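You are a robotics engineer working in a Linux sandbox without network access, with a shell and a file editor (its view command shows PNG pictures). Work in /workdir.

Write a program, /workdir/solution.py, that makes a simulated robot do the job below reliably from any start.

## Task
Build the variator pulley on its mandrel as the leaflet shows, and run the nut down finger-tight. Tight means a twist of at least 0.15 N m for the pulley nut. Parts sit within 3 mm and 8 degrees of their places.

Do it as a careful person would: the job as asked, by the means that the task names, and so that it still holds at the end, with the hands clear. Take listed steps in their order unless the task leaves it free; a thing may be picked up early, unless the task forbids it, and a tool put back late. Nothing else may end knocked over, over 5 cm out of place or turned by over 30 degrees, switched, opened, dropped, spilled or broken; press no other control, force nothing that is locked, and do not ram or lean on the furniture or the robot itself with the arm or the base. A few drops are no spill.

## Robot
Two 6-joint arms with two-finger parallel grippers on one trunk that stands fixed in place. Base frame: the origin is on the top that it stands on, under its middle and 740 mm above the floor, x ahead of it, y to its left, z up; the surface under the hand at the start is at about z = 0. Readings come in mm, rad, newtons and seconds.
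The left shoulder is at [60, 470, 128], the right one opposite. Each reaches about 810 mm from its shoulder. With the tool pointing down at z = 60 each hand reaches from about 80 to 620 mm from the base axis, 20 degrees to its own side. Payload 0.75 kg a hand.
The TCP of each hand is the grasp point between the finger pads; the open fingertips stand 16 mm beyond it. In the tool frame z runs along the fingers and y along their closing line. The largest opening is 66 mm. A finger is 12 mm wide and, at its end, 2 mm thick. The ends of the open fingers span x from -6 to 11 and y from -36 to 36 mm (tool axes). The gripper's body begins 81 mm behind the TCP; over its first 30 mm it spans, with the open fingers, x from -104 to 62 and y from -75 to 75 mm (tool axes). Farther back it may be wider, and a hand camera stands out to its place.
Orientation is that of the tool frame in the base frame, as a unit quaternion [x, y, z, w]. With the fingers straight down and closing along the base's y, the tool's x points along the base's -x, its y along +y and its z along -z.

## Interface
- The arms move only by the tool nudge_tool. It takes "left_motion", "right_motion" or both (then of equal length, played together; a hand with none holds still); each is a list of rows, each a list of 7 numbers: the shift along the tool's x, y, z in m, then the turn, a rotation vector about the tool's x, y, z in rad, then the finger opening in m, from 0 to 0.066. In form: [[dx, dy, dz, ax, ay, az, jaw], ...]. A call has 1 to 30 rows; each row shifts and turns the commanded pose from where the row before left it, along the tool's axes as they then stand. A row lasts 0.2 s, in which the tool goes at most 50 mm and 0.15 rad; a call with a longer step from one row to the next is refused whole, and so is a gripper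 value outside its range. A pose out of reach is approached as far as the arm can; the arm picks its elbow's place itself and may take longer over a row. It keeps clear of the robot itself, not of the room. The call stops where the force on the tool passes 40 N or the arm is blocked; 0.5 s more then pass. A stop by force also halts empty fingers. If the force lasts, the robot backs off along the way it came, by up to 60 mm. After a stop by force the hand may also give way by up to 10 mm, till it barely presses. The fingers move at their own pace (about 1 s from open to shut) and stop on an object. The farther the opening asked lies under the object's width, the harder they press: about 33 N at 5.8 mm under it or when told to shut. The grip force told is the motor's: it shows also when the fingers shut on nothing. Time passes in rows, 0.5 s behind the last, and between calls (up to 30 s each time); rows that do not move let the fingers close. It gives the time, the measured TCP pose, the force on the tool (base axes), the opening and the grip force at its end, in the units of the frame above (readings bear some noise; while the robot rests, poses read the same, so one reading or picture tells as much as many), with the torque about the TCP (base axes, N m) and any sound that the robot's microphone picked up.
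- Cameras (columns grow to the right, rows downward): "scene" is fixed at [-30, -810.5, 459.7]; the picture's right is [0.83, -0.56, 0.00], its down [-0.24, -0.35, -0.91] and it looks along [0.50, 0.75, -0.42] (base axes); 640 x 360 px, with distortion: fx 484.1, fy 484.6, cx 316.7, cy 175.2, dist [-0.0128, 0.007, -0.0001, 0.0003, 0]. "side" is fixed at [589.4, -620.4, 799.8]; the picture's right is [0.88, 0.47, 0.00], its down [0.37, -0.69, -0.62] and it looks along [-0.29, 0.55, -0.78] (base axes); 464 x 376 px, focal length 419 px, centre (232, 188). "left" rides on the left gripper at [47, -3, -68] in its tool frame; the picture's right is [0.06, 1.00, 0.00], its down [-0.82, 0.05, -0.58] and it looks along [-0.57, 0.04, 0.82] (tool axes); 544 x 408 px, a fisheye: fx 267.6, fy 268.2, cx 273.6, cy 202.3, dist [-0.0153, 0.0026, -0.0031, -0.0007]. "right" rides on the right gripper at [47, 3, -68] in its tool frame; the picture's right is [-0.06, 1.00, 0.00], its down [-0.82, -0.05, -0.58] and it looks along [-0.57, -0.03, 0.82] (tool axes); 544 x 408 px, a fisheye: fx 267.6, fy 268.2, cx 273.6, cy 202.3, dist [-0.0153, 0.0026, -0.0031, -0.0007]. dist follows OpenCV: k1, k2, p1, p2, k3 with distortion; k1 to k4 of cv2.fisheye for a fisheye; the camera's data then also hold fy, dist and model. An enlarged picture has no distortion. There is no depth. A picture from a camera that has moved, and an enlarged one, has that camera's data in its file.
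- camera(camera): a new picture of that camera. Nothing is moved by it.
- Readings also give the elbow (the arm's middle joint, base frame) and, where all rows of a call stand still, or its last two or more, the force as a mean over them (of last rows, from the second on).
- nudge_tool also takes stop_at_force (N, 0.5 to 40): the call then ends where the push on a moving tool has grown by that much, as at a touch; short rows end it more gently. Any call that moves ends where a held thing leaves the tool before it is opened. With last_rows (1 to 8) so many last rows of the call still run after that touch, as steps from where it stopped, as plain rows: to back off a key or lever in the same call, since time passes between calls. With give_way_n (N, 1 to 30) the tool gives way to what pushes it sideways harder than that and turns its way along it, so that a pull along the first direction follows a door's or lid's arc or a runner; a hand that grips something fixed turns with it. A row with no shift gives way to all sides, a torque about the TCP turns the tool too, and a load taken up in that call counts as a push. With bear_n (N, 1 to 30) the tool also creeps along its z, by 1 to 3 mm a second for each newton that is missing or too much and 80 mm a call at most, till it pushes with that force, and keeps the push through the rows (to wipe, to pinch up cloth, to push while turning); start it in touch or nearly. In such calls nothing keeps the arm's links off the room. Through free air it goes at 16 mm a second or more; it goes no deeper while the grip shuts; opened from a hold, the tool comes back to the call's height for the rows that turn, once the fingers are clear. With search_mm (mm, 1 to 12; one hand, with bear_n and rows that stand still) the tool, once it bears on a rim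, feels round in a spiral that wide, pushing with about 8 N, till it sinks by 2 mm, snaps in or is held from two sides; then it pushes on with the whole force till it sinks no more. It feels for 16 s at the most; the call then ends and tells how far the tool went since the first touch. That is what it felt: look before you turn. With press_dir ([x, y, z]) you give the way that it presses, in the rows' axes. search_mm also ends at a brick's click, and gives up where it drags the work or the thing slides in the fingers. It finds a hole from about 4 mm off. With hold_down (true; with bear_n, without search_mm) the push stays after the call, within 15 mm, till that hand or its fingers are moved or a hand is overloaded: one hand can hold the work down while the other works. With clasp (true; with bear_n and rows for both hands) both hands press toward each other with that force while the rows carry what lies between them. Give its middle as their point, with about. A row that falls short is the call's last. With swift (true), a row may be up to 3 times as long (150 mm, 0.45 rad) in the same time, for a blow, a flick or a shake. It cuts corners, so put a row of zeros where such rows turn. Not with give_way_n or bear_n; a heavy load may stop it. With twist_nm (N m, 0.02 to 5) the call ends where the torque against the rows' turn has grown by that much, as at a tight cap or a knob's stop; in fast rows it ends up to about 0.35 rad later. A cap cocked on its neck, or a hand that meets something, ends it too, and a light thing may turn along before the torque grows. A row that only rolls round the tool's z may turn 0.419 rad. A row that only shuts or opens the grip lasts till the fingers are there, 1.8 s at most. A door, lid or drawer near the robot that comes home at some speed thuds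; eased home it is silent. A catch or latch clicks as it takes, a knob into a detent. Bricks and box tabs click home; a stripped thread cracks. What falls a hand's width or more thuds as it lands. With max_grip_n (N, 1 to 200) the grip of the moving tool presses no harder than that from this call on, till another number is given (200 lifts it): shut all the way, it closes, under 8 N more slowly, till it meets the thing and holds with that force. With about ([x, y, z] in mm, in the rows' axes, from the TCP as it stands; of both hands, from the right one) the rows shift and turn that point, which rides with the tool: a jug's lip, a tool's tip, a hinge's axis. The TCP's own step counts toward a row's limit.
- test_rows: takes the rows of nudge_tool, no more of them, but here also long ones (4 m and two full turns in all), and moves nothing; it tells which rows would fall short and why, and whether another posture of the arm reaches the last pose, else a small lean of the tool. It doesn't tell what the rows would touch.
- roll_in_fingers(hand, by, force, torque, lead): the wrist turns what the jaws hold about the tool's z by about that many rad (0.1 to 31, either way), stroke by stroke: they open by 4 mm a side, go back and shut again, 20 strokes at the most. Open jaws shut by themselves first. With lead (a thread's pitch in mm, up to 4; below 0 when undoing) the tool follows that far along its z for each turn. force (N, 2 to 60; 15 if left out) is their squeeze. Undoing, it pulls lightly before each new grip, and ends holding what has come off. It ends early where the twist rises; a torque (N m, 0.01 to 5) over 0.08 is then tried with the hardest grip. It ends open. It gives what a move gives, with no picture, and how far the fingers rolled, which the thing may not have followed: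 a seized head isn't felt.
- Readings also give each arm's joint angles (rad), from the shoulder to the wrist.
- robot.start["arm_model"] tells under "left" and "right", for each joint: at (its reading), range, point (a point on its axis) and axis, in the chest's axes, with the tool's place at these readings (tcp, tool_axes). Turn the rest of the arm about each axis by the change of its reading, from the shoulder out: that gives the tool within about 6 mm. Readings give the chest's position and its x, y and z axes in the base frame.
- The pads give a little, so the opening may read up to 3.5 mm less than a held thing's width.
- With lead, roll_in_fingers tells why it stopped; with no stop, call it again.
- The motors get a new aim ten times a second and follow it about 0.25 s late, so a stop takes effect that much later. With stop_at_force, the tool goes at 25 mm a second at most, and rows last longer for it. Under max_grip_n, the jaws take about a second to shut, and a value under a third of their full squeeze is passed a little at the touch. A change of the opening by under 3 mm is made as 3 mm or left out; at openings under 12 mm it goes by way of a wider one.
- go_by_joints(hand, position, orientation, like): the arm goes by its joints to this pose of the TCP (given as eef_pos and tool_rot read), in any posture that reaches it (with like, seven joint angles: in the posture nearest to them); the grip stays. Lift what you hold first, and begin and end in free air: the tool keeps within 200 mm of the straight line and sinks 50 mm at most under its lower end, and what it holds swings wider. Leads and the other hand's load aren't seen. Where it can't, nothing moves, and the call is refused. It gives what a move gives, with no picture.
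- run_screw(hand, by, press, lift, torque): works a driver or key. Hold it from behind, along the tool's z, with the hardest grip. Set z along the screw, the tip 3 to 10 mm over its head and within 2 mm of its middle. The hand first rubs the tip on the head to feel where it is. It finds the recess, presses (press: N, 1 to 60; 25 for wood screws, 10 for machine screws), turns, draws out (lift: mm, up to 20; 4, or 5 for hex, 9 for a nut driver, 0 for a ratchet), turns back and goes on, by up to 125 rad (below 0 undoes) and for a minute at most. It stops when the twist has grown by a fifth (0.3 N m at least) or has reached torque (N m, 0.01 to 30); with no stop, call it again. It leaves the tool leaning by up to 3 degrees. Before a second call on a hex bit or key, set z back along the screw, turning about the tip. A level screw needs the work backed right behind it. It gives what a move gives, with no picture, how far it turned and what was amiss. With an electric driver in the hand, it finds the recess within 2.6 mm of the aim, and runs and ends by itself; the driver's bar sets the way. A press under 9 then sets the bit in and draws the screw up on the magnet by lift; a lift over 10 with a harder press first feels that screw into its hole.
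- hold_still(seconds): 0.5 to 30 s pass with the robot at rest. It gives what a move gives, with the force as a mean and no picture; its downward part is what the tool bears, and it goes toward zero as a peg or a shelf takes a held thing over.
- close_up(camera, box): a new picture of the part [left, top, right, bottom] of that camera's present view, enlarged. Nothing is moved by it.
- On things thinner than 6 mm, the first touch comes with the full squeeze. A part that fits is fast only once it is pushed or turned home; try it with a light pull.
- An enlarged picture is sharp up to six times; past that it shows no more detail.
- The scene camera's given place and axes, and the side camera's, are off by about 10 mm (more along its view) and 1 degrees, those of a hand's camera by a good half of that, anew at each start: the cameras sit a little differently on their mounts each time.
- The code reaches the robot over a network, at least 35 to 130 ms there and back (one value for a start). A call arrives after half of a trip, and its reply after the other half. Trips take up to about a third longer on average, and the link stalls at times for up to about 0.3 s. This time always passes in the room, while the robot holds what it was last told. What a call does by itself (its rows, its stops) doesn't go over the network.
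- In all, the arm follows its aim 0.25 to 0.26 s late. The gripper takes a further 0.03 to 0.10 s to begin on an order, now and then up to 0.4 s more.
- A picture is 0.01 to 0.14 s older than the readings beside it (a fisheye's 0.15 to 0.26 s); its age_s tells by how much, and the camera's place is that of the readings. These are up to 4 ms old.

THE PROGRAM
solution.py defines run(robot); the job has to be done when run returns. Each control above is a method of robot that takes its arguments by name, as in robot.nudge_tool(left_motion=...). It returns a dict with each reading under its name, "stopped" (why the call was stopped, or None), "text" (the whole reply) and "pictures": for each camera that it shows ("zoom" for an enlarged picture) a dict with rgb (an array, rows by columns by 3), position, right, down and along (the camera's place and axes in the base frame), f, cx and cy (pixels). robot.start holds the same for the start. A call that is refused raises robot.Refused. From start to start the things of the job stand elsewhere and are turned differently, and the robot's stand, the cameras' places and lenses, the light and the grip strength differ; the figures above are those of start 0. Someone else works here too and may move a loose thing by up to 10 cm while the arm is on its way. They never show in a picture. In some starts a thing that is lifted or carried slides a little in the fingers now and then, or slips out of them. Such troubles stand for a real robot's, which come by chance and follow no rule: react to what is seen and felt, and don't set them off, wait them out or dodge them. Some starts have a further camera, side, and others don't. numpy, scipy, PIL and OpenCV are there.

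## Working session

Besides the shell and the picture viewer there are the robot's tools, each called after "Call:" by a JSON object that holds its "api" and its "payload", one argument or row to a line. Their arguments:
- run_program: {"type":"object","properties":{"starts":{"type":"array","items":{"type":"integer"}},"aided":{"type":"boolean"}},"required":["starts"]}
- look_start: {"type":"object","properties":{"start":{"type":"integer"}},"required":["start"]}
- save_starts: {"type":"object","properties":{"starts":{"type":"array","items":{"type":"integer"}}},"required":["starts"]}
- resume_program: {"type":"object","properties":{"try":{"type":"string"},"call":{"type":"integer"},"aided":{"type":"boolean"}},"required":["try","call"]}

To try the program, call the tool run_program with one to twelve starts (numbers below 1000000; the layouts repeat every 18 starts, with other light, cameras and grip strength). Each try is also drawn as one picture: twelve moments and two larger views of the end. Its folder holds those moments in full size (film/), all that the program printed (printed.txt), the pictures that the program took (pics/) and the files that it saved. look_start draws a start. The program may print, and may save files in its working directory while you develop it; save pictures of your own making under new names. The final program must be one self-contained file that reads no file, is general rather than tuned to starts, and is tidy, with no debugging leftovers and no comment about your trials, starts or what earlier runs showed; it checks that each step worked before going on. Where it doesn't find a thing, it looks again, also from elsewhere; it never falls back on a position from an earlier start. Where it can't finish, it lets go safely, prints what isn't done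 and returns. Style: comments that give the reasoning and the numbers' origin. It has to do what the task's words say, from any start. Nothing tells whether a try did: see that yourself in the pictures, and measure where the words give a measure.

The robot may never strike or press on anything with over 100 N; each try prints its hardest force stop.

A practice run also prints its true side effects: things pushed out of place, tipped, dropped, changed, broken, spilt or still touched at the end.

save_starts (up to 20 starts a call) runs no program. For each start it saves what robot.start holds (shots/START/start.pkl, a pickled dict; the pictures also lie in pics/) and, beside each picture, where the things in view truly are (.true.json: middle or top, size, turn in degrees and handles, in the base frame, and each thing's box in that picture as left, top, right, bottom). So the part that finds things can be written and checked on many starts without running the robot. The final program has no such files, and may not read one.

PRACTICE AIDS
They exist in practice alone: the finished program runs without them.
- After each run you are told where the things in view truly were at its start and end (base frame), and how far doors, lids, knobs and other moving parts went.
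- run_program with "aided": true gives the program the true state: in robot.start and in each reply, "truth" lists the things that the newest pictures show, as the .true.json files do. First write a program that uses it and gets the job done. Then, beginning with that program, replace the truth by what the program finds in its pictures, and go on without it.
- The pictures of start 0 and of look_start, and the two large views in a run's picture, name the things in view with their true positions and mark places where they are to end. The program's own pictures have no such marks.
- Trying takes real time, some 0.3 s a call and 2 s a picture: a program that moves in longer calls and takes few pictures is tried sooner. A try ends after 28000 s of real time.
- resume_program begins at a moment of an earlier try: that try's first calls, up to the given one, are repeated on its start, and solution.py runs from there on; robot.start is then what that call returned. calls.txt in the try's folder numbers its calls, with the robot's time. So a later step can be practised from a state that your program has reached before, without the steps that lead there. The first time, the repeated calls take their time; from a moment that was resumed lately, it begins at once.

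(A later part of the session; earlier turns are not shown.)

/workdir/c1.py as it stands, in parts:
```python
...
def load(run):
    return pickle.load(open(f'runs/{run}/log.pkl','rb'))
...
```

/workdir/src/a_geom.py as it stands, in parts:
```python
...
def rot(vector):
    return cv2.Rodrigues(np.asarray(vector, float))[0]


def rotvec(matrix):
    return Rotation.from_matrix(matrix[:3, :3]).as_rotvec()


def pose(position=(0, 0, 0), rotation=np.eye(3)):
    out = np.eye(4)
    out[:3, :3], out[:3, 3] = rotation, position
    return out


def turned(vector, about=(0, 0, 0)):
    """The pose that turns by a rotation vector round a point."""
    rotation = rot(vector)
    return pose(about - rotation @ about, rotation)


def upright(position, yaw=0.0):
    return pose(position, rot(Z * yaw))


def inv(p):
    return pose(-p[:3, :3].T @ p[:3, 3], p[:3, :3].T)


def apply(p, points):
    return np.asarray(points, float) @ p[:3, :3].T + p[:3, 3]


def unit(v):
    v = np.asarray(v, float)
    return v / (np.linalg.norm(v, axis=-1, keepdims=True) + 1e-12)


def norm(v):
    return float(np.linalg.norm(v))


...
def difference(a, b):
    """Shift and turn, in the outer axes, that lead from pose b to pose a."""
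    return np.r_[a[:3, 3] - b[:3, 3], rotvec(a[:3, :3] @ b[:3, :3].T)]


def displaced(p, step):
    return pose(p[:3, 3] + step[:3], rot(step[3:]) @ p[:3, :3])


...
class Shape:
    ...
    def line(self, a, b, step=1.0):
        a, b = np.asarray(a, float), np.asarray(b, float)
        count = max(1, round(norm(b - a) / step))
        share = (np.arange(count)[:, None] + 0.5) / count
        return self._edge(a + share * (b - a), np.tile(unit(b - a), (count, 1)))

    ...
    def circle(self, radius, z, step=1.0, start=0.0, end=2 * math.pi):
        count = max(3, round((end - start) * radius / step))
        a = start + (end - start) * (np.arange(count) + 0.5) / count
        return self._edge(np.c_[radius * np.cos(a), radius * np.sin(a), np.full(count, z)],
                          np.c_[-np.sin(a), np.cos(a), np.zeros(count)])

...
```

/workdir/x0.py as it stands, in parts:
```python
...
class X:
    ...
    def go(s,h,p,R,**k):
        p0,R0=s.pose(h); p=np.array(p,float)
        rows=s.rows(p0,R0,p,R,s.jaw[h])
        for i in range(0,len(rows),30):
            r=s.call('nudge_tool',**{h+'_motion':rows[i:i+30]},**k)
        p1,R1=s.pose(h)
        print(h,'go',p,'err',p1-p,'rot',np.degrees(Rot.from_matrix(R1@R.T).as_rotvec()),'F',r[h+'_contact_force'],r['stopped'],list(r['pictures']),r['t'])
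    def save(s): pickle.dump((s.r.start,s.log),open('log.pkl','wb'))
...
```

```bash
cd /workdir; cat > c2.py <<'E'
from dev import *
from scipy.optimize import least_squares
IDX=[0,1,3,4,5,6]
class Kin:
    def __init__(s,st,h):
        m=st['arm_model'][h]; ch=np.array(st['chest position'])
        s.q0=np.array(m['at'])[IDX]; s.P=np.array(m['point'])[IDX]+ch; s.A=unit(np.array(m['axis'])[IDX])
        u,_,vt=np.linalg.svd(np.array(m['tool_axes']).T); s.T0=pose(np.array(m['tcp'])+ch,u@vt)
    def fk(s,q):
        T=np.eye(4);P=[];A=[]
        for p,a,d in zip(s.P,s.A,q-s.q0):
            P.append(apply(T,p));A.append(T[:3,:3]@a); T=T@turned(a*d,p)
        T=T@s.T0;P=np.array(P);A=np.array(A)
        return T,np.vstack([np.cross(A,T[:3,3]-P).T,A.T]),P,A
def rd(r,h): return pose(r[h+'_eef_pos'],Rotation.from_quat(r[h+'_tool_rot']).as_matrix()),np.array(r[h+'_joint angles'])[IDX]
if __name__=='__main__':
 for run,h in [('006_start0','right'),('006_start5','left'),('006_start10','left'),('006_start10','right')]:
    st,out=pickle.load(open(f'cal_{run}.pkl','rb')); K=Kin(st,h)
    D=[o for o in out if o[0]==h and o[4]>.7]
    e=np.array([difference(K.fk(rd(o[1],h)[1])[0],rd(o[1],h)[0]) for o in D]); print(run,h,len(D),'fk err',e.mean(0)[:3],e.std(0)[:3],e.std(0)[3:]/DEG)
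    mt=np.array([difference(inv(rd(o[1],h)[0])@o[2],np.eye(4)) for o in D]); print(' mount',mt.mean(0),mt.std(0)*[1,1,1,57,57,57])
    def feats(o):
        T,q=rd(o[1],h); _,J,P,A=K.fk(q)
        tau=J.T@np.r_[o[1][h+'_mean force'],np.array(o[1][h+'_wrist_torque'])*1000]/1000
        com=apply(T,(-10,0,-110)); g=np.array([A[j]@np.cross(com-P[j],-Z) for j in range(6)])/100
        return T,q,J,tau,g
    F=[feats(o) for o in D]
    def res(x,mode):
        M=upright((x[0],x[1],0),x[2]/100); R=[]
        for o,(T,q,J,tau,g) in zip(D,F):
            dq=x[3:9]/100
            if 'g' in mode: dq=dq+x[15:21]*g/100
            if 't' in mode: dq=dq+x[21:27]*np.tanh(tau/np.array([1,1,1,.1,.1,.1]))/100
            if 's' in mode: dq=dq+x[27:33]*np.sin(q)/100+x[33:39]*np.cos(q)/100
            Tt=displaced(T,difference(K.fk(q+dq)[0],K.fk(q)[0]))
            C=Tt@displaced(inv(T)@o[2],x[9:15]*[1,1,1,.01,.01,.01])
            Ctrue=M@inv(o[3])@o[2]
            R.append(difference(C@pose((0,0,82)),Ctrue@pose((0,0,82)))*[1,1,1,1/DEG,1/DEG,1/DEG])
        return np.array(R)
    for mode in ['','g','gt','gs']:
        x0=np.zeros(39);x0[:2]=D[0][3][:2,3]
        s=least_squares(lambda x:np.r_[(res(x,mode)*[1,1,1,3,3,3]).ravel(),x[3:]*.1],x0); R=res(s.x,mode)
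        print(' ',mode,'rms',R.std(0),'M',s.x[:3],'off',s.x[3:9],'mount',s.x[9:15],'\n      g',s.x[15:21],'t',s.x[21:27])
E
time python3 c2.py
```

```text
006_start0 right 21 fk err [ 0.07 -0.    0.06] [0.18 0.19 0.28] [0.05 0.07 0.07]
 mount [ 46.38   3.14 -68.04  -0.47  -0.5    1.57] [0.73 0.8  0.16 0.05 0.05 0.05]
   rms [0.52 0.45 0.57 0.13 0.1  0.08] M [ 382.51 -102.28    1.83] off [ 0.78 -0.24 -1.12  3.04  1.73 -0.89] mount [ 1.54  4.56 -0.16 -0.13 -1.14 -2.95] 
      g [0. 0. 0. 0. 0. 0.] t [0. 0. 0. 0. 0. 0.]
  g rms [0.47 0.43 0.53 0.11 0.12 0.08] M [ 383.19 -102.43    1.85] off [ 0.65  0.74 -1.16  3.03  1.83 -0.87] mount [ 1.58  4.46 -0.2  -0.12 -1.22 -3.11] 
      g [-0.   -0.17 -0.07  1.14  0.23 -0.25] t [0. 0. 0. 0. 0. 0.]
  gt rms [0.45 0.41 0.51 0.11 0.12 0.08] M [ 383.52 -102.89    1.77] off [ 0.53  0.6  -0.91  3.04  1.84 -0.93] mount [ 1.56  4.46 -0.06 -0.12 -1.2  -3.09] 
      g [-0.   -0.15 -0.13  1.04  0.31 -0.3 ] t [-0.1  -0.06 -0.01  0.03  0.02 -0.25]
  gs rms [0.44 0.4  0.49 0.1  0.12 0.05] M [ 400.07 -115.94   -2.67] off [ 0.65  1.4   1.3   2.43  0.3  -0.56] mount [ 1.7   4.58 -1.98 -0.07 -1.29 -3.22] 
      g [-0.    0.5  -1.35  1.71  0.82 -0.09] t [ 0. -0. -0. -0. -0. -0.]
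006_start5 left 10 fk err [ 0.02 -0.07  0.08] [0.28 0.2  0.29] [0.04 0.06 0.06]
 mount [ 47.56  -2.58 -69.19  -0.49  -0.46   1.46] [0.36 0.47 0.91 0.12 0.23 0.06]
   rms [0.68 1.85 2.61 0.59 0.36 0.09] M [333.75  36.5   -4.51] off [ 1.09 -4.62  5.57  7.06 -5.17  2.72] mount [-9.55  4.39 10.88  0.6  -0.44 -3.66] 
      g [0. 0. 0. 0. 0. 0.] t [0. 0. 0. 0. 0. 0.]
  g rms [0.6  1.85 2.52 0.5  0.27 0.08] M [334.53  34.6   -4.7 ] off [ 0.92  1.28  9.68  7.5  -5.31  2.09] mount [-8.52  4.27 10.02  0.19 -0.82 -3.98] 
      g [ 0.   -1.02 -1.81  3.98  5.14  0.15] t [0. 0. 0. 0. 0. 0.]
  gt rms [0.68 1.85 2.53 0.44 0.26 0.05] M [334.51  34.01  -4.66] off [ 0.87  1.66  9.29  7.49 -4.78  2.24] mount [-8.21  3.85 10.67  0.22 -0.82 -3.9 ] 
      g [-0.   -1.04 -1.88  3.02  3.87  0.35] t [ 0.07 -0.06 -0.01  0.1  -0.29 -0.35]
  gs rms [0.51 1.22 2.47 0.37 0.21 0.12] M [335.85  34.03  -4.45] off [  0.22   7.54   8.87   3.91 -14.45   2.45] mount [-9.1   3.87 10.51  0.62 -1.2  -4.23] 
      g [-0.   -1.5  -1.77  6.74  3.91 -0.24] t [-0.  0.  0.  0. -0. -0.]
006_start10 left 22 fk err [-0.08 -0.02  0.02] [0.22 0.22 0.25] [0.06 0.05 0.07]
 mount [ 46.91  -2.3  -69.01  -0.49  -0.46   1.46] [0.62 0.54 0.17 0.05 0.05 0.06]
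   rms [0.21 0.23 0.23 0.07 0.07 0.05] M [234.88  91.83  -0.02] off [ 0.46 -0.23  0.29 -1.49  2.62  3.02] mount [ 8.47  0.91 -4.73 -0.69 -0.2  -3.64] 
      g [0. 0. 0. 0. 0. 0.] t [0. 0. 0. 0. 0. 0.]
  g rms [0.16 0.21 0.2  0.06 0.05 0.05] M [235.36  93.51   0.25] off [ 0.17 -1.36  1.18 -1.45  2.82  3.06] mount [ 8.41  0.86 -3.66 -0.72 -0.2  -3.59] 
      g [-0.    0.16 -0.21  0.74  0.55 -0.05] t [0. 0. 0. 0. 0. 0.]
  gt rms [0.13 0.22 0.19 0.05 0.04 0.05] M [235.33  93.6    0.26] off [ 0.16 -1.45  1.37 -1.45  2.82  3.04] mount [ 8.42  0.83 -3.62 -0.73 -0.19 -3.62] 
      g [ 0.    0.18 -0.27  0.75  0.49 -0.11] t [ 0.08 -0.06  0.02 -0.   -0.04  0.11]
  gs rms [0.15 0.2  0.18 0.06 0.04 0.05] M [238.93  94.84   1.21] off [ 0.12 -0.96  0.9  -0.75  3.45  3.03] mount [ 8.43  0.78 -3.43 -0.75 -0.21 -3.66] 
      g [-0.    0.28 -0.35  0.88  0.11  0.09] t [-0.  0.  0.  0.  0. -0.]
006_start10 right 22 fk err [ 0.02 -0.08  0.04] [0.29 0.19 0.43] [0.1  0.05 0.06]
 mount [ 46.25   3.55 -67.92  -0.47  -0.5    1.58] [0.78 0.62 0.44 0.06 0.14 0.05]
   rms [0.19 0.47 0.79 0.16 0.04 0.06] M [255.05  87.91  -1.37] off [-0.7  -0.4   0.53 -1.48 -4.43 -1.66] mount [ 3.35  0.14 -4.62 -0.3   0.57 -1.83] 
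      g [0. 0. 0. 0. 0. 0.] t [0. 0. 0. 0. 0. 0.]
  g rms [0.2  0.48 0.63 0.14 0.05 0.05] M [256.84  88.82  -1.52] off [-0.93 -0.14 -3.6  -1.6  -4.21 -1.86] mount [ 3.27  0.06 -6.37 -0.46  0.6  -1.75] 
      g [-0.    0.12  1.07  0.62 -1.14  0.04] t [0. 0. 0. 0. 0. 0.]
  gt rms [0.21 0.44 0.63 0.14 0.05 0.05] M [257.06  88.26  -1.63] off [-0.96 -0.46 -3.64 -1.63 -3.92 -1.9 ] mount [ 3.43  0.05 -5.82 -0.48  0.57 -1.66] 
      g [ 0.    0.16  1.07  1.31 -1.42  0.15] t [ 0.09  0.01 -0.08 -0.02  0.17  0.02]
  gs rms [0.19 0.39 0.61 0.13 0.05 0.04] M [257.51  88.39  -1.83] off [-0.52  0.23 -1.33 -0.76 -4.73 -1.72] mount [ 3.7   0.34 -6.77 -0.48  0.77 -1.49] 
      g [-0.    0.69 -0.55  0.22 -0.94 -0.07] t [-0.  0. -0.  0. -0. -0.]
real	5m13.504s
user	5m0.598s
sys	0m0.578s
```

```bash
cd /workdir; export OMP_NUM_THREADS=1; cat > c3.py <<'E'
from c2 import *
for run,h in [('006_start0','right'),('006_start0','left'),('006_start5','left'),('006_start5','right'),('006_start10','left'),('006_start10','right')]:
    st,out=pickle.load(open(f'cal_{run}.pkl','rb')); K=Kin(st,h)
    D=[o for o in out if o[0]==h and o[4]>.74]
    # stated camera = tool*mount + const?
    A=np.vstack([np.c_[rd(o[1],h)[0][:3,:3],np.eye(3)] for o in D]); b=np.concatenate([o[2][:3,3]-rd(o[1],h)[0][:3,3] for o in D]); x=np.linalg.lstsq(A,b,rcond=None)[0]
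    print(run,h,len(D),'stated',x,(A@x-b).std().round(2))
    m0=inv(rd(D[0][1],h)[0])@D[0][2]
    for mode in ['','g','t','gt']:
      for src in ['eef','cam']:
        off=np.zeros(6);cg=np.zeros(6);ct=np.zeros(6);m=m0.copy();M=upright((*D[0][3][:2,3],0)); tot=np.zeros(27)
        for it in range(4):
            Js=[];Rs=[]
            for o in D:
                T,q=rd(o[1],h); T0,J,P,A=K.fk(q)
                if src=='cam': T[:3,:3]=(o[2]@inv(m0))[:3,:3]
                tau=np.tanh(J.T@np.r_[o[1][h+'_mean force'],np.array(o[1][h+'_wrist_torque'])*1000]/1000/np.array([1,1,1,.1,.1,.1]))*('t' in mode)
                com=apply(T,(-10,0,-110)); g=np.einsum('ij,ij->i',A,np.cross(com-P,-Z))/100*('g' in mode)
                T1,J,_,_=K.fk(q+off+cg*g+ct*tau); Tt=displaced(T,difference(T1,T0))
                Tv=M@inv(o[3])@o[2]@inv(m); r=difference(Tv,Tt)
                R=Tt[:3,:3]; Jm=np.kron(np.eye(2),R); JM=np.zeros((6,3));JM[0,0]=JM[1,1]=JM[5,2]=-1;JM[:3,2]=-np.cross(Z,Tv[:3,3]-M[:3,3])
                w=np.array([1,1,1,200,200,200])/.3
                Js.append(np.c_[J,J*g,J*tau,Jm,JM]*w[:,None]);Rs.append(r*w)
            J=np.vstack(Js);r=np.concatenate(Rs); pr=1/np.r_[[.01,.01,.01,.04,.04,.04],[.005]*6,[.005]*6,[5]*3,[.01]*3,30,30,.1]**2
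            x=np.linalg.solve(J.T@J+np.diag(pr),J.T@r-pr*tot); tot+=x
            off,cg,ct=tot[:6],tot[6:12],tot[12:18]; m=pose(x[18:21],rot(x[21:24]))@m; M=displaced(M,np.r_[x[24:26],0,0,0,x[26]])
        print('  ',mode.ljust(2),src,'rms',(r.reshape(-1,6)/w).std(0)*[1,1,1,57,57,57],'off',off/DEG,'m',tot[18:21],tot[21:24]/DEG,'M',M[:2,3],(tot[26]/DEG).round(1),('g',cg/DEG,'t',ct/DEG) if mode=='gt' and src=='cam' else '') if src=='cam' or mode=='' else 0
E
time python3 c3.py | cut -c1-330
```

```text
006_start0 right 21 stated [ 46.99   2.78 -68.04   0.19   1.27  -0.03] 0.13
      eef rms [0.56 0.45 0.59 0.12 0.1  0.08] off [-0.01 -0.17 -0.58  1.75  0.96 -1.98] m [ 1.65  5.27 -0.74] [-0.05 -0.61 -0.14] M [ 385.19 -106.22] 0.5 
      cam rms [0.56 0.44 0.59 0.13 0.1  0.08] off [-0.01 -0.16 -0.6   1.74  0.97 -2.05] m [ 1.66  5.26 -0.7 ] [-0.06 -0.66 -0.11] M [ 385.19 -106.23] 0.5 
   g  cam rms [0.52 0.42 0.55 0.11 0.11 0.08] off [-0.02  0.49 -0.38  1.74  0.98 -2.12] m [ 1.68  5.23 -1.06] [-0.05 -0.68 -0.12] M [ 385.53 -105.91] 0.6 
   t  cam rms [0.53 0.42 0.57 0.12 0.1  0.08] off [-0.02 -0.17 -0.66  1.75  1.03 -2.1 ] m [ 1.67  5.27 -0.39] [-0.06 -0.65 -0.11] M [ 385.15 -106.28] 0.6 
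   gt cam rms [0.5  0.4  0.55 0.11 0.11 0.08] off [-0.03  0.41 -0.29  1.75  0.98 -2.14] m [ 1.67  5.22 -0.94] [-0.06 -0.67 -0.12] M [ 385.5  -106.01] 0.6 ('g', array([ 0.  , -0.1 , -0.13,  0.31,  0.11, -0.01]), 't', array([-0.05, -0.03, -0.01,  0.01,  0.01, -0.13]))
006_start0 left 22 stated [ 47.23  -2.85 -70.16   1.08  -0.54  -1.19] 0.19
      eef rms [0.28 0.36 1.06 0.15 0.08 0.06] off [-0.12 -1.62  2.    1.26 -2.3  -0.22] m [2.55 1.25 8.51] [-0.93  0.9  -0.01] M [ 391.61 -108.22] -0.1 
      cam rms [0.28 0.36 1.06 0.13 0.08 0.09] off [-0.11 -1.61  2.02  1.15 -2.19 -0.29] m [2.43 1.28 8.19] [-0.74  0.73 -0.04] M [ 391.82 -107.74] -0.1 
   g  cam rms [0.28 0.36 1.02 0.13 0.08 0.08] off [-0.11  0.34  1.49  1.05 -2.17 -0.36] m [2.44 1.71 8.13] [-0.64  0.7  -0.04] M [ 392.43 -107.3 ] -0.1 
   t  cam rms [0.29 0.36 1.05 0.13 0.08 0.08] off [-0.12 -1.37  1.66  1.16 -2.06 -0.32] m [2.85 1.79 8.76] [-0.75  0.71 -0.04] M [ 391.85 -106.83] -0.1 
   gt cam rms [0.28 0.36 1.02 0.13 0.08 0.08] off [-0.12  0.38  1.47  1.08 -2.11 -0.38] m [2.59 1.87 8.36] [-0.67  0.71 -0.04] M [ 392.33 -107.15] -0.2 ('g', array([ 0.  , -0.35,  0.11,  0.01,  0.12, -0.  ]), 't', array([ 0.01,  0.09, -0.19,  0.  ,  0.03, -0.  ]))
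006_start5 left 9 stated [ 46.99  -2.81 -67.76  -0.5    0.58   1.5 ] 0.59
      eef rms [0.68 1.91 2.86 0.69 0.44 0.14] off [-0.02 -2.86  3.23  3.9  -2.75  3.17] m [-10.2    5.41  11.64] [ 0.61 -0.16 -0.17] M [338.5   40.12] -2.2 
      cam rms [0.69 1.93 2.88 0.6  0.37 0.08] off [-0.03 -2.81  3.25  4.1  -2.73  3.15] m [-10.21   5.56  11.13] [ 0.38 -0.29 -0.26] M [337.98  39.97] -2.2 
   g  cam rms [0.63 1.93 2.99 0.48 0.27 0.08] off [-0.03  0.66  1.4   4.3  -2.86  3.05] m [-9.45  5.68  7.14] [ 0.19 -0.51 -0.33] M [339.74  35.85] -2.2 
   t  cam rms [0.65 1.94 2.96 0.48 0.33 0.05] off [-0.02 -2.21  2.58  4.23 -2.41  3.04] m [-9.73  5.53 11.59] [ 0.22 -0.41 -0.2 ] M [337.54  38.23] -2.4 
   gt cam rms [0.63 1.88 3.03 0.4  0.27 0.06] off [-0.03  0.87  1.21  4.37 -2.55  2.86] m [-9.16  5.66  8.21] [ 0.13 -0.58 -0.25] M [338.74  35.32] -2.6 ('g', array([ 0.  , -0.51,  0.24,  0.04,  0.16,  0.  ]), 't', array([ 0.1 , -0.11,  0.16,  0.18, -0.27, -0.32]))
006_start5 right 22 stated [ 47.04   2.82 -68.46  -0.56  -0.69  -0.15] 0.7
      eef rms [0.37 0.64 2.61 0.5  0.26 0.08] off [ 0.01 -0.94  1.34  1.86 -1.64 -1.  ] m [ 3.49  0.13 -5.58] [ 0.02 -0.6  -0.15] M [338.32  41.98] 0.9 
      cam rms [0.37 0.63 2.61 0.51 0.25 0.06] off [ 0.01 -0.96  1.35  1.96 -1.59 -1.13] m [ 3.46  0.19 -5.47] [ 0.24 -0.28  0.03] M [338.    41.92] 0.8 
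   g  cam rms [0.38 0.61 2.6  0.48 0.23 0.06] off [-0.    0.82 -0.35  1.94 -1.47 -1.12] m [ 3.27  0.44 -6.82] [ 0.22 -0.36  0.03] M [338.47  42.76] 0.8 
   t  cam rms [0.41 0.66 2.45 0.49 0.25 0.06] off [-0.02 -1.29  1.42  1.95 -1.15 -1.17] m [ 3.45 -0.01 -3.76] [ 0.23 -0.26  0.01] M [337.86  40.91] 0.8 
   gt cam rms [0.39 0.65 2.41 0.44 0.23 0.07] off [-0.03  0.61 -1.08  1.92 -1.18 -1.25] m [ 3.19  0.2  -5.01] [ 0.2  -0.36  0.02] M [338.35  41.85] 0.9 ('g', array([ 0.  , -0.27,  0.72,  0.94,  0.01,  0.  ]), 't', array([ 0.03, -0.23,  0.14, -0.08,  0.07,  0.05]))
006_start10 left 22 stated [ 46.95  -2.85 -68.55   0.91   0.38   0.42] 0.15
      eef rms [0.22 0.22 0.18 0.07 0.09 0.05] off [ 0.07 -0.12  0.06 -0.82  1.58  3.56] m [ 8.78  2.12 -4.47] [-0.44 -0.2  -0.2 ] M [235.22  91.91] 0.2 
      cam rms [0.21 0.22 0.18 0.07 0.06 0.05] off [ 0.07 -0.11  0.07 -0.85  1.58  3.6 ] m [ 8.77  2.21 -4.55] [-0.4  -0.12 -0.22] M [235.32  91.98] 0.2 
   g  cam rms [0.17 0.2  0.13 0.06 0.05 0.05] off [ 0.05 -0.63  0.17 -0.84  1.66  3.59] m [ 8.73  2.16 -3.79] [-0.41 -0.11 -0.23] M [234.97  92.84] 0.2 
   t  cam rms [0.2  0.22 0.18 0.07 0.07 0.05] off [ 0.06 -0.12  0.06 -0.85  1.6   3.61] m [ 8.78  2.19 -4.44] [-0.4  -0.12 -0.22] M [235.29  92.04] 0.2 
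   gt cam rms [0.15 0.21 0.14 0.06 0.05 0.05] off [ 0.05 -0.67  0.21 -0.84  1.68  3.6 ] m [ 8.75  2.15 -3.7 ] [-0.41 -0.11 -0.22] M [234.93  92.91] 0.2 ('g', array([ 0.  ,  0.09, -0.01,  0.26,  0.09, -0.  ]), 't', array([ 0.03, -0.03,  0.01,  0.  , -0.02,  0.07]))
006_start10 right 22 stated [ 47.     2.76 -68.63  -0.63   1.3   -0.73] 0.3
      eef rms [0.23 0.45 0.62 0.13 0.06 0.06] off [-0.04 -0.19  0.26 -0.88 -2.51 -1.89] m [ 4.33  0.02 -4.57] [-0.2   0.29 -0.11] M [252.19  87.96] -0.4 
      cam rms [0.24 0.45 0.62 0.16 0.04 0.06] off [-0.04 -0.22  0.26 -0.84 -2.52 -1.84] m [ 4.3   0.04 -4.27] [-0.17  0.33 -0.16] M [252.09  87.98] -0.4 
   g  cam rms [0.23 0.46 0.57 0.14 0.04 0.05] off [-0.05  0.15 -1.01 -0.87 -2.45 -1.9 ] m [ 4.26  0.02 -5.15] [-0.21  0.34 -0.15] M [252.45  88.65] -0.4 
   t  cam rms [0.25 0.43 0.61 0.16 0.04 0.06] off [-0.04 -0.27  0.29 -0.84 -2.44 -1.85] m [ 4.37 -0.02 -3.81] [-0.17  0.32 -0.15] M [252.08  87.66] -0.4 
   gt cam rms [0.24 0.43 0.57 0.15 0.04 0.05] off [-0.05  0.16 -0.94 -0.87 -2.4  -1.91] m [ 4.33 -0.01 -4.91] [-0.21  0.33 -0.15] M [252.44  88.44] -0.4 ('g', array([ 0.  , -0.03,  0.32,  0.16, -0.29,  0.  ]), 't', array([ 0.02,  0.  ,  0.01, -0.02,  0.03,  0.02]))
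real	0m16.792s
user	0m15.778s
sys	0m0.448s
```

```bash
cd /workdir; export OMP_NUM_THREADS=1; sed -e "s/for mode in \['','g','t','gt'\]/for mode in ['']/; s/for src in \['eef','cam'\]/for src in ['cam']/; s/^for run,h in .*/for run,h in [('006_start0','right'),('006_start5','right')]:/" c3.py > c4.py; cat >> c4.py <<'E'
    for o,rr,sr in zip(D,r.reshape(-1,6)/w*[1,1,1,57,57,57],(A_@x_-b_).reshape(-1,3)):
        T,q=rd(o[1],h); J=K.fk(q)[1]
        print(rr,'dq',np.linalg.solve(J,rr/[1,1,1,57,57,57])/DEG,'stated',sr,round(o[4],2),'sd',np.sqrt(np.diag(o[5]))[:3])
E
sed -i "s/^    m0=inv/    A_,x_,b_=A,x,b; m0=inv/" c4.py; python3 c4.py
```

```text
006_start0 right 21 stated [ 46.99   2.78 -68.04   0.19   1.27  -0.03] 0.13
      cam rms [0.56 0.44 0.59 0.13 0.1  0.08] off [-0.01 -0.16 -0.6   1.74  0.97 -2.05] m [ 1.66  5.26 -0.7 ] [-0.06 -0.66 -0.11] M [ 385.19 -106.23] 0.5 
[ 0.63  0.46  0.79  0.04  0.13 -0.01] dq [-0.09  0.25 -0.56  0.13  0.35 -0.06] stated [ 0.04 -0.07  0.11] 0.81 sd [0.06 0.04 0.12]
[ 0.55 -0.02 -0.55 -0.19 -0.06  0.06] dq [ 0.03  0.14 -0.08 -0.17  0.04 -0.02] stated [-0.    0.01  0.11] 0.76 sd [0.06 0.06 0.11]
[ 0.85  0.15  0.69  0.02  0.16 -0.01] dq [-0.13  0.27 -0.55  0.12  0.37 -0.1 ] stated [ 0.12  0.04 -0.13] 0.79 sd [0.06 0.04 0.12]
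[-0.03 -0.12 -0.68  0.   -0.05  0.15] dq [ 0.   -0.04  0.19 -0.02 -0.18 -0.15] stated [ 0.18 -0.13 -0.12] 0.78 sd [0.05 0.06 0.12]
[ 0.78 -0.51  0.53  0.21  0.14 -0.06] dq [-0.2  -0.04 -0.03  0.23 -0.01 -0.08] stated [-0.28  0.05  0.15] 0.79 sd [0.06 0.04 0.13]
[ 0.3   0.15 -0.2  -0.08 -0.04 -0.05] dq [ 0.03  0.08 -0.07 -0.08  0.02  0.07] stated [0.06 0.04 0.24] 0.8 sd [0.05 0.07 0.13]
[-1.29 -0.97  0.21  0.4  -0.22 -0.03] dq [ 0.03 -0.87  1.38  0.11 -0.92  0.27] stated [ 0.15 -0.15 -0.07] 0.79 sd [0.05 0.04 0.14]
[-0.26 -0.28 -0.64 -0.05  0.03 -0.02] dq [ 0.   -0.1   0.28 -0.01 -0.13  0.03] stated [-0.06 -0.17  0.07] 0.83 sd [0.05 0.05 0.13]
[-0.06 -0.29 -1.07 -0.14  0.04 -0.  ] dq [ 0.01  0.    0.2  -0.09 -0.09 -0.01] stated [-0.07 -0.08  0.03] 0.84 sd [0.05 0.06 0.12]
[-0.74 -0.23 -0.15  0.18 -0.03 -0.01] dq [ 0.01 -0.46  0.84  0.12 -0.53  0.12] stated [0.11 0.09 0.03] 0.8 sd [0.04 0.04 0.13]
[-0.02 -0.4  -1.15  0.02  0.01  0.1 ] dq [-0.05 -0.05  0.29  0.04 -0.23 -0.18] stated [0.11 0.09 0.04] 0.77 sd [0.05 0.05 0.11]
[-0.17  0.21 -0.7  -0.12 -0.01  0.1 ] dq [ 0.08  0.07  0.03 -0.1  -0.02 -0.02] stated [-0.13  0.05  0.07] 0.78 sd [0.05 0.06 0.11]
[-0.71 -0.18 -0.33 -0.01 -0.12 -0.01] dq [ 0.08 -0.33  0.65 -0.1  -0.39  0.04] stated [0.22 0.19 0.13] 0.79 sd [0.05 0.05 0.12]
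[-0.42  1.09  0.37  0.01  0.08 -0.2 ] dq [ 0.06  2.78 -5.61 -0.12  2.87 -0.17] stated [-0.27 -0.02 -0.22] 0.77 sd [0.05 0.07 0.1 ]
[-0.46  0.13  0.22 -0.01  0.03 -0.16] dq [ 0.04  0.02 -0.08  0.02  0.08  0.21] stated [0.07 0.06 0.13] 0.75 sd [0.05 0.07 0.11]
[-0.22  0.41  0.22 -0.09 -0.02 -0.  ] dq [ 0.08  0.11 -0.23 -0.07  0.18  0.08] stated [ 0.09 -0.1  -0.03] 0.79 sd [0.05 0.05 0.1 ]
[-0.11  0.28  0.55  0.02 -0.04  0.02] dq [ 0.04  0.02 -0.12 -0.03  0.07  0.01] stated [-0.23 -0.25 -0.25] 0.79 sd [0.06 0.05 0.12]
[ 0.43 -0.    0.51 -0.02  0.11  0.03] dq [-0.08  0.11 -0.27  0.09  0.24 -0.12] stated [-0.13  0.19 -0.19] 0.8 sd [0.06 0.04 0.12]
[-0.38  0.61 -0.09 -0.1  -0.05  0.05] dq [ 0.15  0.07 -0.08 -0.13  0.06  0.13] stated [0.1  0.11 0.08] 0.78 sd [0.07 0.05 0.09]
[ 0.76 -0.61  0.81  0.17  0.15  0.02] dq [-0.21 -0.02 -0.12  0.23  0.09 -0.2 ] stated [-0.01  0.16 -0.11] 0.78 sd [0.06 0.04 0.13]
[0.56 0.12 0.27 0.05 0.16 0.04] dq [-0.11  0.17 -0.31  0.15  0.22 -0.14] stated [-0.07 -0.12 -0.04] 0.8 sd [0.05 0.04 0.12]
006_start5 right 22 stated [ 47.04   2.82 -68.46  -0.56  -0.69  -0.15] 0.7
      cam rms [0.37 0.63 2.61 0.51 0.25 0.06] off [ 0.01 -0.96  1.35  1.96 -1.59 -1.13] m [ 3.46  0.19 -5.47] [ 0.24 -0.28  0.03] M [338.    41.92] 0.8 
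[-0.39 -0.71  0.61  0.43 -0.14  0.05] dq [-0.01 -5.39 10.55  0.07 -5.61 -0.02] stated [-0.36 -0.6   2.43] 0.82 sd [0.05 0.04 0.12]
[-0.08  0.62 -0.03 -0.54  0.14 -0.07] dq [ 0.1   0.62 -1.   -0.13  0.92  0.15] stated [ 0.1  -0.09 -0.6 ] 0.81 sd [0.05 0.06 0.11]
[ 0.03  0.26  2.13  1.41 -0.62  0.04] dq [-0.01 -8.5  16.28  0.04 -9.33 -0.08] stated [ 0.08 -0.22  2.37] 0.8 sd [0.05 0.04 0.12]
[ 0.04  0.12 -0.39 -0.3   0.06 -0.06] dq [ 0.04  0.31 -0.45 -0.11  0.43  0.09] stated [0.1  0.28 0.15] 0.76 sd [0.05 0.07 0.11]
[-0.05 -0.14  3.06  0.68 -0.36  0.  ] dq [-0.   -1.94  3.14  0.01 -1.98 -0.  ] stated [ 0.03 -0.04 -0.14] 0.8 sd [0.05 0.05 0.12]
[-0.2  -0.39 -0.37 -0.23 -0.06 -0.01] dq [ 0.06 -0.02  0.13 -0.18  0.06 -0.  ] stated [-0.12  0.18  0.28] 0.82 sd [0.04 0.06 0.12]
[-0.06  0.41 -0.83  0.07 -0.16  0.17] dq [ 0.07 -2.76  5.68  0.06 -3.07  0.17] stated [-0.17 -0.25  1.81] 0.78 sd [0.04 0.06 0.13]
[-0.1   0.61  0.77 -0.22 -0.09  0.06] dq [  0.12  14.82 -29.93  -1.24  15.2   -1.82] stated [-0.06  0.24 -0.21] 0.78 sd [0.04 0.06 0.13]
[-0.14 -0.51 -0.26 -0.07 -0.17 -0.03] dq [ 0.05 -2.02  4.08 -0.17 -2.08  0.06] stated [-0.13 -0.02  0.13] 0.79 sd [0.04 0.06 0.13]
[ 0.11 -0.23 -3.3  -0.63  0.17 -0.06] dq [ 0.05  0.5  -0.25 -0.22  0.38 -0.01] stated [ 0.12  0.59 -1.01] 0.81 sd [0.04 0.06 0.13]
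[ 0.17 -0.75 -0.55 -0.09 -0.03  0.03] dq [-0.03 -1.93  3.95 -0.14 -1.94 -0.32] stated [-0.15 -0.08  0.32] 0.83 sd [0.04 0.04 0.11]
[ 0.   -0.19 -0.7  -0.28  0.11 -0.09] dq [ 0.01  0.27 -0.35 -0.06  0.38  0.1 ] stated [0.09 0.03 0.05] 0.75 sd [0.05 0.06 0.11]
[ 1.27  1.34  7.34  0.85 -0.46 -0.07] dq [-0.06  2.65 -6.77  0.07  3.15  0.09] stated [-0.16 -0.15 -2.27] 0.8 sd [0.04 0.05 0.12]
[ 0.09  0.45 -1.12 -0.18  0.12 -0.  ] dq [-0.    0.34 -0.37  0.03  0.25  0.01] stated [0.24 0.11 0.01] 0.75 sd [0.07 0.05 0.12]
[-0.05  0.48  0.14  0.26  0.    0.06] dq [-0.01 -1.09  2.15  0.13 -1.29  0.04] stated [-0.18 -0.01  0.36] 0.76 sd [0.07 0.04 0.11]
[-0.51 -0.74 -1.45 -0.03  0.11  0.02] dq [-0.01 -2.08  4.41  0.14 -2.26  0.11] stated [0.27 0.06 0.56] 0.76 sd [0.07 0.04 0.11]
[-0.38 -0.84 -2.12 -0.13  0.1  -0.02] dq [-0.01 -2.    4.38  0.09 -2.22  0.13] stated [0.17 0.26 0.15] 0.74 sd [0.07 0.05 0.11]
[-0.06  0.46 -1.89 -0.38  0.26  0.04] dq [-0.01  4.21 -8.03  0.02  4.26 -0.23] stated [ 0.13 -0.29 -0.5 ] 0.75 sd [0.07 0.04 0.11]
[-0.2  -0.44 -0.98 -0.27  0.26 -0.03] dq [-0.04  0.23 -0.25  0.11  0.38  0.01] stated [ 0.13 -0.12 -0.16] 0.8 sd [0.06 0.05 0.11]
[ 0.29  0.45 -0.58 -0.4   0.18 -0.06] dq [-0.    0.47 -0.7  -0.01  0.67  0.06] stated [-0.09 -0.15  0.07] 0.74 sd [0.07 0.06 0.11]
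[ 0.63  0.89  5.48  0.61 -0.12  0.01] dq [-0.08  1.87 -4.78  0.16  2.3  -0.03] stated [-0.2  -0.   -2.47] 0.81 sd [0.06 0.04 0.12]
[-0.42 -1.14 -5.03 -0.75  0.5   0.02] dq [-0.06 -0.3   1.6   0.16 -0.41 -0.02] stated [ 0.16  0.28 -1.32] 0.79 sd [0.06 0.04 0.11]
```

```bash
cd /workdir; export OMP_NUM_THREADS=1; cat > f1.py <<'E'
from c2 import *
def ik(K,T,q):
    for i in range(8):
        T0,J,_,_=K.fk(q); q=q+np.linalg.solve(J,difference(T,T0))
    return q
def blend(K,r,h):
    T,q=rd(r,h); T0,J,_,_=K.fk(q); W=np.r_[[1/.06]*3,[1/.0007]*3]
    return q+np.linalg.solve((J.T*W**2)@J+np.eye(6)/.0003**2,(J.T*W**2)@difference(T,T0))
def play(T,rows):
    for w in rows: T=T@pose(np.array(w[:3])*1000,rot(w[3:6]))
    return T
if __name__=='__main__':
  st,log=pickle.load(open('runs/003_start0/log.pkl','rb')); h='right'; K=Kin(st,h)
  C,q=rd(st,h); o=[]
  for n,k,r in log:
    if n!='nudge_tool': continue
    C=play(C,k['right_motion']); q=blend(K,r,h); qc=ik(K,C,q); J=K.fk(q)[1]
    tau=J.T@np.r_[r['right_mean force'],np.array(r['right_wrist_torque'])*1000]/1000
    o.append(np.r_[qc,q,tau])
  o=np.array(o); 
  for j in range(6):
    e=(o[:,j]-o[:,6+j])*1000; p=np.polyfit(e,o[:,12+j],1); print(j,'err mrad range',e.min().round(1),e.max().round(1),'k Nm/rad',(p[0]*1000).round(1),'zero at',(-p[1]/p[0]).round(1),'res',(np.polyval(p,e)-o[:,12+j]).std().round(3),'tau range',o[:,12+j].min().round(2),o[:,12+j].max().round(2))
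  W,H=1500,190; im=np.full((H*6,W,3),255,np.uint8)
  for j in range(6):
    a=(o[:,[j,6+j]]-o[0,6+j])*1000; sc=[8,4,3,3,3,3][j]
    cv2.line(im,(0,H*j),(W,H*j),(0,0,0)); cv2.putText(im,f'j{j} grid 5 mrad',(5,H*j+15),0,.5,(0,0,0))
    for g in range(-6,7): 
        if abs(g*5*sc)<H/2: cv2.line(im,(0,H*j+H//2+g*5*sc),(W,H*j+H//2+g*5*sc),(230,230,230))
    for c,col in((0,(255,0,0)),(1,(0,0,255))):
        pts=np.c_[np.arange(len(a))*19+10,H*j+H/2-np.clip(a[:,c]*sc,-H/2,H/2)].astype(np.int32); cv2.polylines(im,[pts],False,col)
        for p in pts: cv2.circle(im,tuple(map(int,p)),2,col,-1)
  Image.fromarray(im).save('v/a.png')
E
python3 f1.py
```

```text
0 err mrad range -8.3 4.1 k Nm/rad -26.0 zero at -1.4 res 0.101 tau range -0.23 0.3
1 err mrad range -28.9 4.1 k Nm/rad 44.7 zero at -19.3 res 0.675 tau range -0.93 1.92
2 err mrad range -12.6 19.0 k Nm/rad -250.3 zero at 3.8 res 1.785 tau range -3.51 3.38
3 err mrad range -0.2 10.7 k Nm/rad -23.2 zero at 3.8 res 0.062 tau range -0.17 0.14
4 err mrad range -14.6 7.4 k Nm/rad 157.4 zero at -2.2 res 1.424 tau range -2.58 2.09
5 err mrad range -10.2 5.6 k Nm/rad -3.9 zero at -1.7 res 0.025 tau range -0.06 0.08
```

View /workdir/v/a.png

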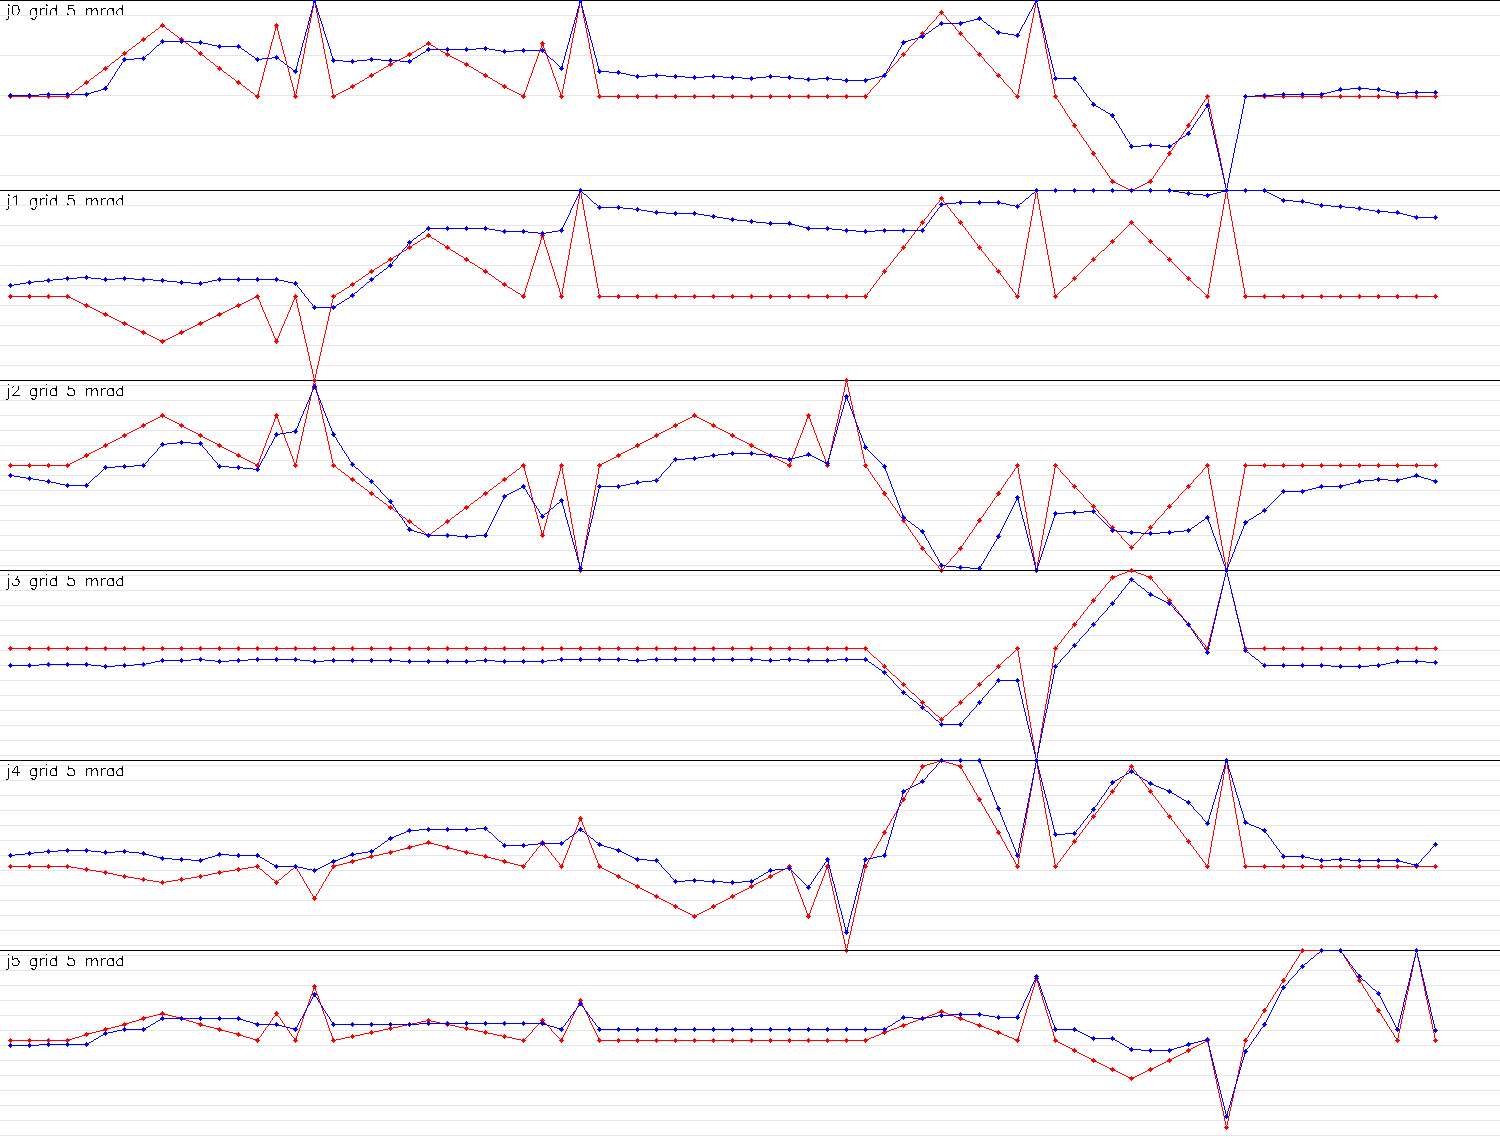

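```bash
cd /workdir; cat > src/d_kin.py <<'E'


# --------------------------------------------------------------------------
# The arm's geometry.
# --------------------------------------------------------------------------

BASE, SHOULDER, ELBOW, FOREARM, WRIST, ROLL = range(6)
MOVING = [0, 1, 3, 4, 5, 6]   # the readings list seven joints; the third is fixed


def cross_rows(a, b):
    return a[:, [1, 2, 0]] * b[:, [2, 0, 1]] - a[:, [2, 0, 1]] * b[:, [1, 2, 0]]


class Chain:
    """Forward and inverse kinematics from the arm model that the robot tells."""

    def __init__(self, start, side):
        model, chest = start['arm_model'][side], np.array(start['chest position'])
        self.rest = np.array(model['at'])[MOVING]
        self.limits = np.array(model['range'])[MOVING]
        self.points = np.array(model['point'])[MOVING] + chest
        self.axes = unit(np.array(model['axis'])[MOVING])
        u, _, vt = np.linalg.svd(np.array(model['tool_axes']).T)
        self.tool = pose(np.array(model['tcp']) + chest, u @ vt)
        self.shoulder = self.points[SHOULDER]

    def links(self, q):
        """The tool's pose, and a point on each joint's axis and that axis."""
        rotation, shift = np.eye(3), np.zeros(3)
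        points, axes = np.empty((6, 3)), np.empty((6, 3))
        for i, angle in enumerate(q - self.rest):
            points[i], axes[i] = rotation @ self.points[i] + shift, rotation @ self.axes[i]
            rotation = rotation @ rot(self.axes[i] * angle)
            shift = points[i] - rotation @ self.points[i]
        return pose(shift, rotation) @ self.tool, points, axes

    def forward(self, q):
        return self.links(q)[0]

    def jacobian(self, q):
        tool, points, axes = self.links(q)
        return tool, np.vstack([cross_rows(axes, tool[:3, 3] - points).T, axes.T])

    def inverse(self, goal, q):
        """Joint angles near q that reach the pose, or None."""
        for _ in range(25):
            tool, jacobian = self.jacobian(q)
            step = np.linalg.solve(jacobian, difference(goal, tool))
            q = q + step * min(1.0, 0.5 / (norm(step) + 1e-12))
            if norm(step) < 1e-4:
                return q
        return None
E
python3 - <<'E'
import re
s=open('/workdir/src/a_geom.py').read()
s=s.replace("    return Rotation.from_matrix(matrix[:3, :3]).as_rotvec()","""    m = matrix
    sine = np.array([m[2, 1] - m[1, 2], m[0, 2] - m[2, 0], m[1, 0] - m[0, 1]]) / 2
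    cosine, size = (m[0, 0] + m[1, 1] + m[2, 2] - 1) / 2, math.sqrt(sine @ sine)
    if cosine < -0.99:
        return Rotation.from_matrix(m[:3, :3]).as_rotvec()
    return sine * (math.atan2(size, cosine) / size if size > 1e-12 else 1.0)""")
open('/workdir/src/a_geom.py','w').write(s)
E
cat > x1.py <<'E'
import pickle,time,sys
np.set_printoptions(precision=2,suppress=True,linewidth=200)
OUT=open('out.txt','w')
def say(*a): print(*a,file=OUT,flush=True)
DOWN=np.diag([-1.,1,-1])
class A:
    def __init__(s,robot,h):
        s.r=robot;s.h=h;s.k=Chain(robot.start,h);s.take(robot.start);s.C=s.T.copy();s.jaw=.066;s.log=[]
    def take(s,r):
        h=s.h;s.last=r;s.T=pose(r[h+'_eef_pos'],Rotation.from_quat(r[h+'_tool_rot']).as_matrix());q=np.array(r[h+'_joint angles'])[MOVING]
        T0,J=s.k.jacobian(q); W=np.r_[[1/.07]*3,[1/.0008]*3]
        s.q=q+np.linalg.solve((J.T*W**2)@J+np.eye(6)/.0003**2,(J.T*W**2)@difference(s.T,T0))
    @property
    def qc(s): return s.k.inverse(s.C,s.q)
    def poses(s,Ts,**k):
        rows=[]
        for T in Ts:
            d=inv(s.C)@T; rows.append([*map(float,d[:3,3]/1000),*map(float,rotvec(d)),s.jaw]); s.C=T
        for i in range(0,len(rows),30): r=s.r.nudge_tool(**{s.h+'_motion':rows[i:i+30]},**k)
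        s.take(r); s.log.append((s.qc,s.q,r['t'],r[s.h+'_contact_force'])); return r
    def joints(s,qs,**k): return s.poses([s.k.forward(q) for q in qs],**k)
    def line(s,T,step=30,still=2,**k):
        d=difference(T,s.C); n=int(max(1,np.ceil(norm(d[:3])/step),np.ceil(norm(d[3:])/.13)))
        return s.poses([displaced(s.C,d*(i+1)/n) for i in range(n)]+[T]*still,**k)
E
cat > mk.sh <<'E'
#!/bin/bash
cd /workdir; cat src/[a-y]_*.py "$@" > solution.py
E
chmod +x mk.sh; cat > e.py <<'E'
def run(robot):
    a=A(robot,'right'); T=pose((400,-200,130),rot(Z*.6)@DOWN); a.line(T); q0=a.qc; R={}
    a.log=[]
    for j in range(6):
        st=[.0015,.003,.003,.0015,.002,.002][j]; e=np.eye(6)[j]
        for k in list(range(1,15))+list(range(13,-15,-1))+list(range(-13,1)):
            a.joints([q0+e*st*k]*2)
    R['ramp']=a.log; a.log=[]
    d=np.array([5,14,12,3,8,6])/1000; rs=np.random.RandomState(0)
    for hp,amp,n in [(1,2,10),(1,3,14),(1,1.5,8),(2,1.6,7),(2,2,10)]:
        res=[]
        for i in range(6):
            a.joints([q0+rs.choice([-1,1],6)*d*2.5]*2+[q0]*2); e0=a.q-q0
            qs=[]
            for k in range(n): qs+=[q0+d*[1,1,-1,1,1,1]*amp*(1-.7*k/n)*(-1)**k]*hp
            a.joints(qs+[q0]*2); res.append(np.r_[e0,a.q-q0]*1000)
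        res=np.array(res); say(hp,amp,n,'before sd',res[:,:6].std(0),'after mean',res[:,6:].mean(0),'sd',res[:,6:].std(0))
    for t in (1,2,5,10): 
        a.take(robot.hold_still(seconds=t)); say('hold',t,(a.q-q0)*1000)
    pickle.dump(R,open('log.pkl','wb'))
E
./mk.sh x1.py e.py
```

```text
(no output)
```

Call:
{"api": "run_program", "payload": {
  "starts": [4]
}}

```text
start 4: the program ran to its end; ended at 501 s after 401 calls; force stops 0; side effects: none; picture: runs/007_start4/film.png
truly, at the start (base frame, mm): steel bush middle [341.0, -57.0, 17.0], turned -154.0 degrees; sliding pulley face middle [226.0, 158.0, 19.0], turned 113.0 degrees; ramp plate middle [248.0, 351.0, 5.0], turned -109.0 degrees; roller weight middle [141.0, -220.0, 17.0], turned -90.0 degrees; roller weight middle [141.0, -265.0, 17.0], turned -90.0 degrees; roller weight middle [141.0, -310.0, 17.0], turned -90.0 degrees; roller weight middle [179.0, -220.0, 17.0], turned -90.0 degrees; roller weight middle [179.0, -265.0, 17.0], turned -90.0 degrees; roller weight middle [179.0, -310.0, 17.0], turned -90.0 degrees; slide guide middle [333.0, -330.0, 10.0], turned 138.0 degrees; slide guide middle [144.0, -128.0, 10.0], turned -39.0 degrees; slide guide middle [321.0, -257.0, 10.0], turned 113.0 degrees; thick washer middle [267.0, -344.0, 18.0], turned -90.0 degrees; pulley nut middle [344.0, -107.0, 7.0], turned -93.0 degrees; leaflet middle [489.0, -97.0, 133.0], turned -90.0 degrees
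truly, at the end (base frame, mm): steel bush middle [341.0, -57.0, 17.0], turned -154.0 degrees; sliding pulley face middle [226.0, 158.0, 19.0], turned 113.0 degrees; ramp plate middle [248.0, 351.0, 5.0], turned -109.0 degrees; roller weight middle [141.0, -220.0, 17.0], turned -90.0 degrees; roller weight middle [141.0, -265.0, 17.0], turned -90.0 degrees; roller weight middle [141.0, -310.0, 17.0], turned -90.0 degrees; roller weight middle [179.0, -220.0, 17.0], turned -90.0 degrees; roller weight middle [179.0, -265.0, 17.0], turned -90.0 degrees; roller weight middle [179.0, -310.0, 17.0], turned -90.0 degrees; slide guide middle [333.0, -330.0, 10.0], turned 138.0 degrees; slide guide middle [144.0, -128.0, 10.0], turned -39.0 degrees; slide guide middle [321.0, -257.0, 10.0], turned 113.0 degrees; thick washer middle [267.0, -344.0, 18.0], turned -90.0 degrees; pulley nut middle [344.0, -107.0, 7.0], turned -93.0 degrees; leaflet middle [489.0, -97.0, 133.0], turned -90.0 degrees
```

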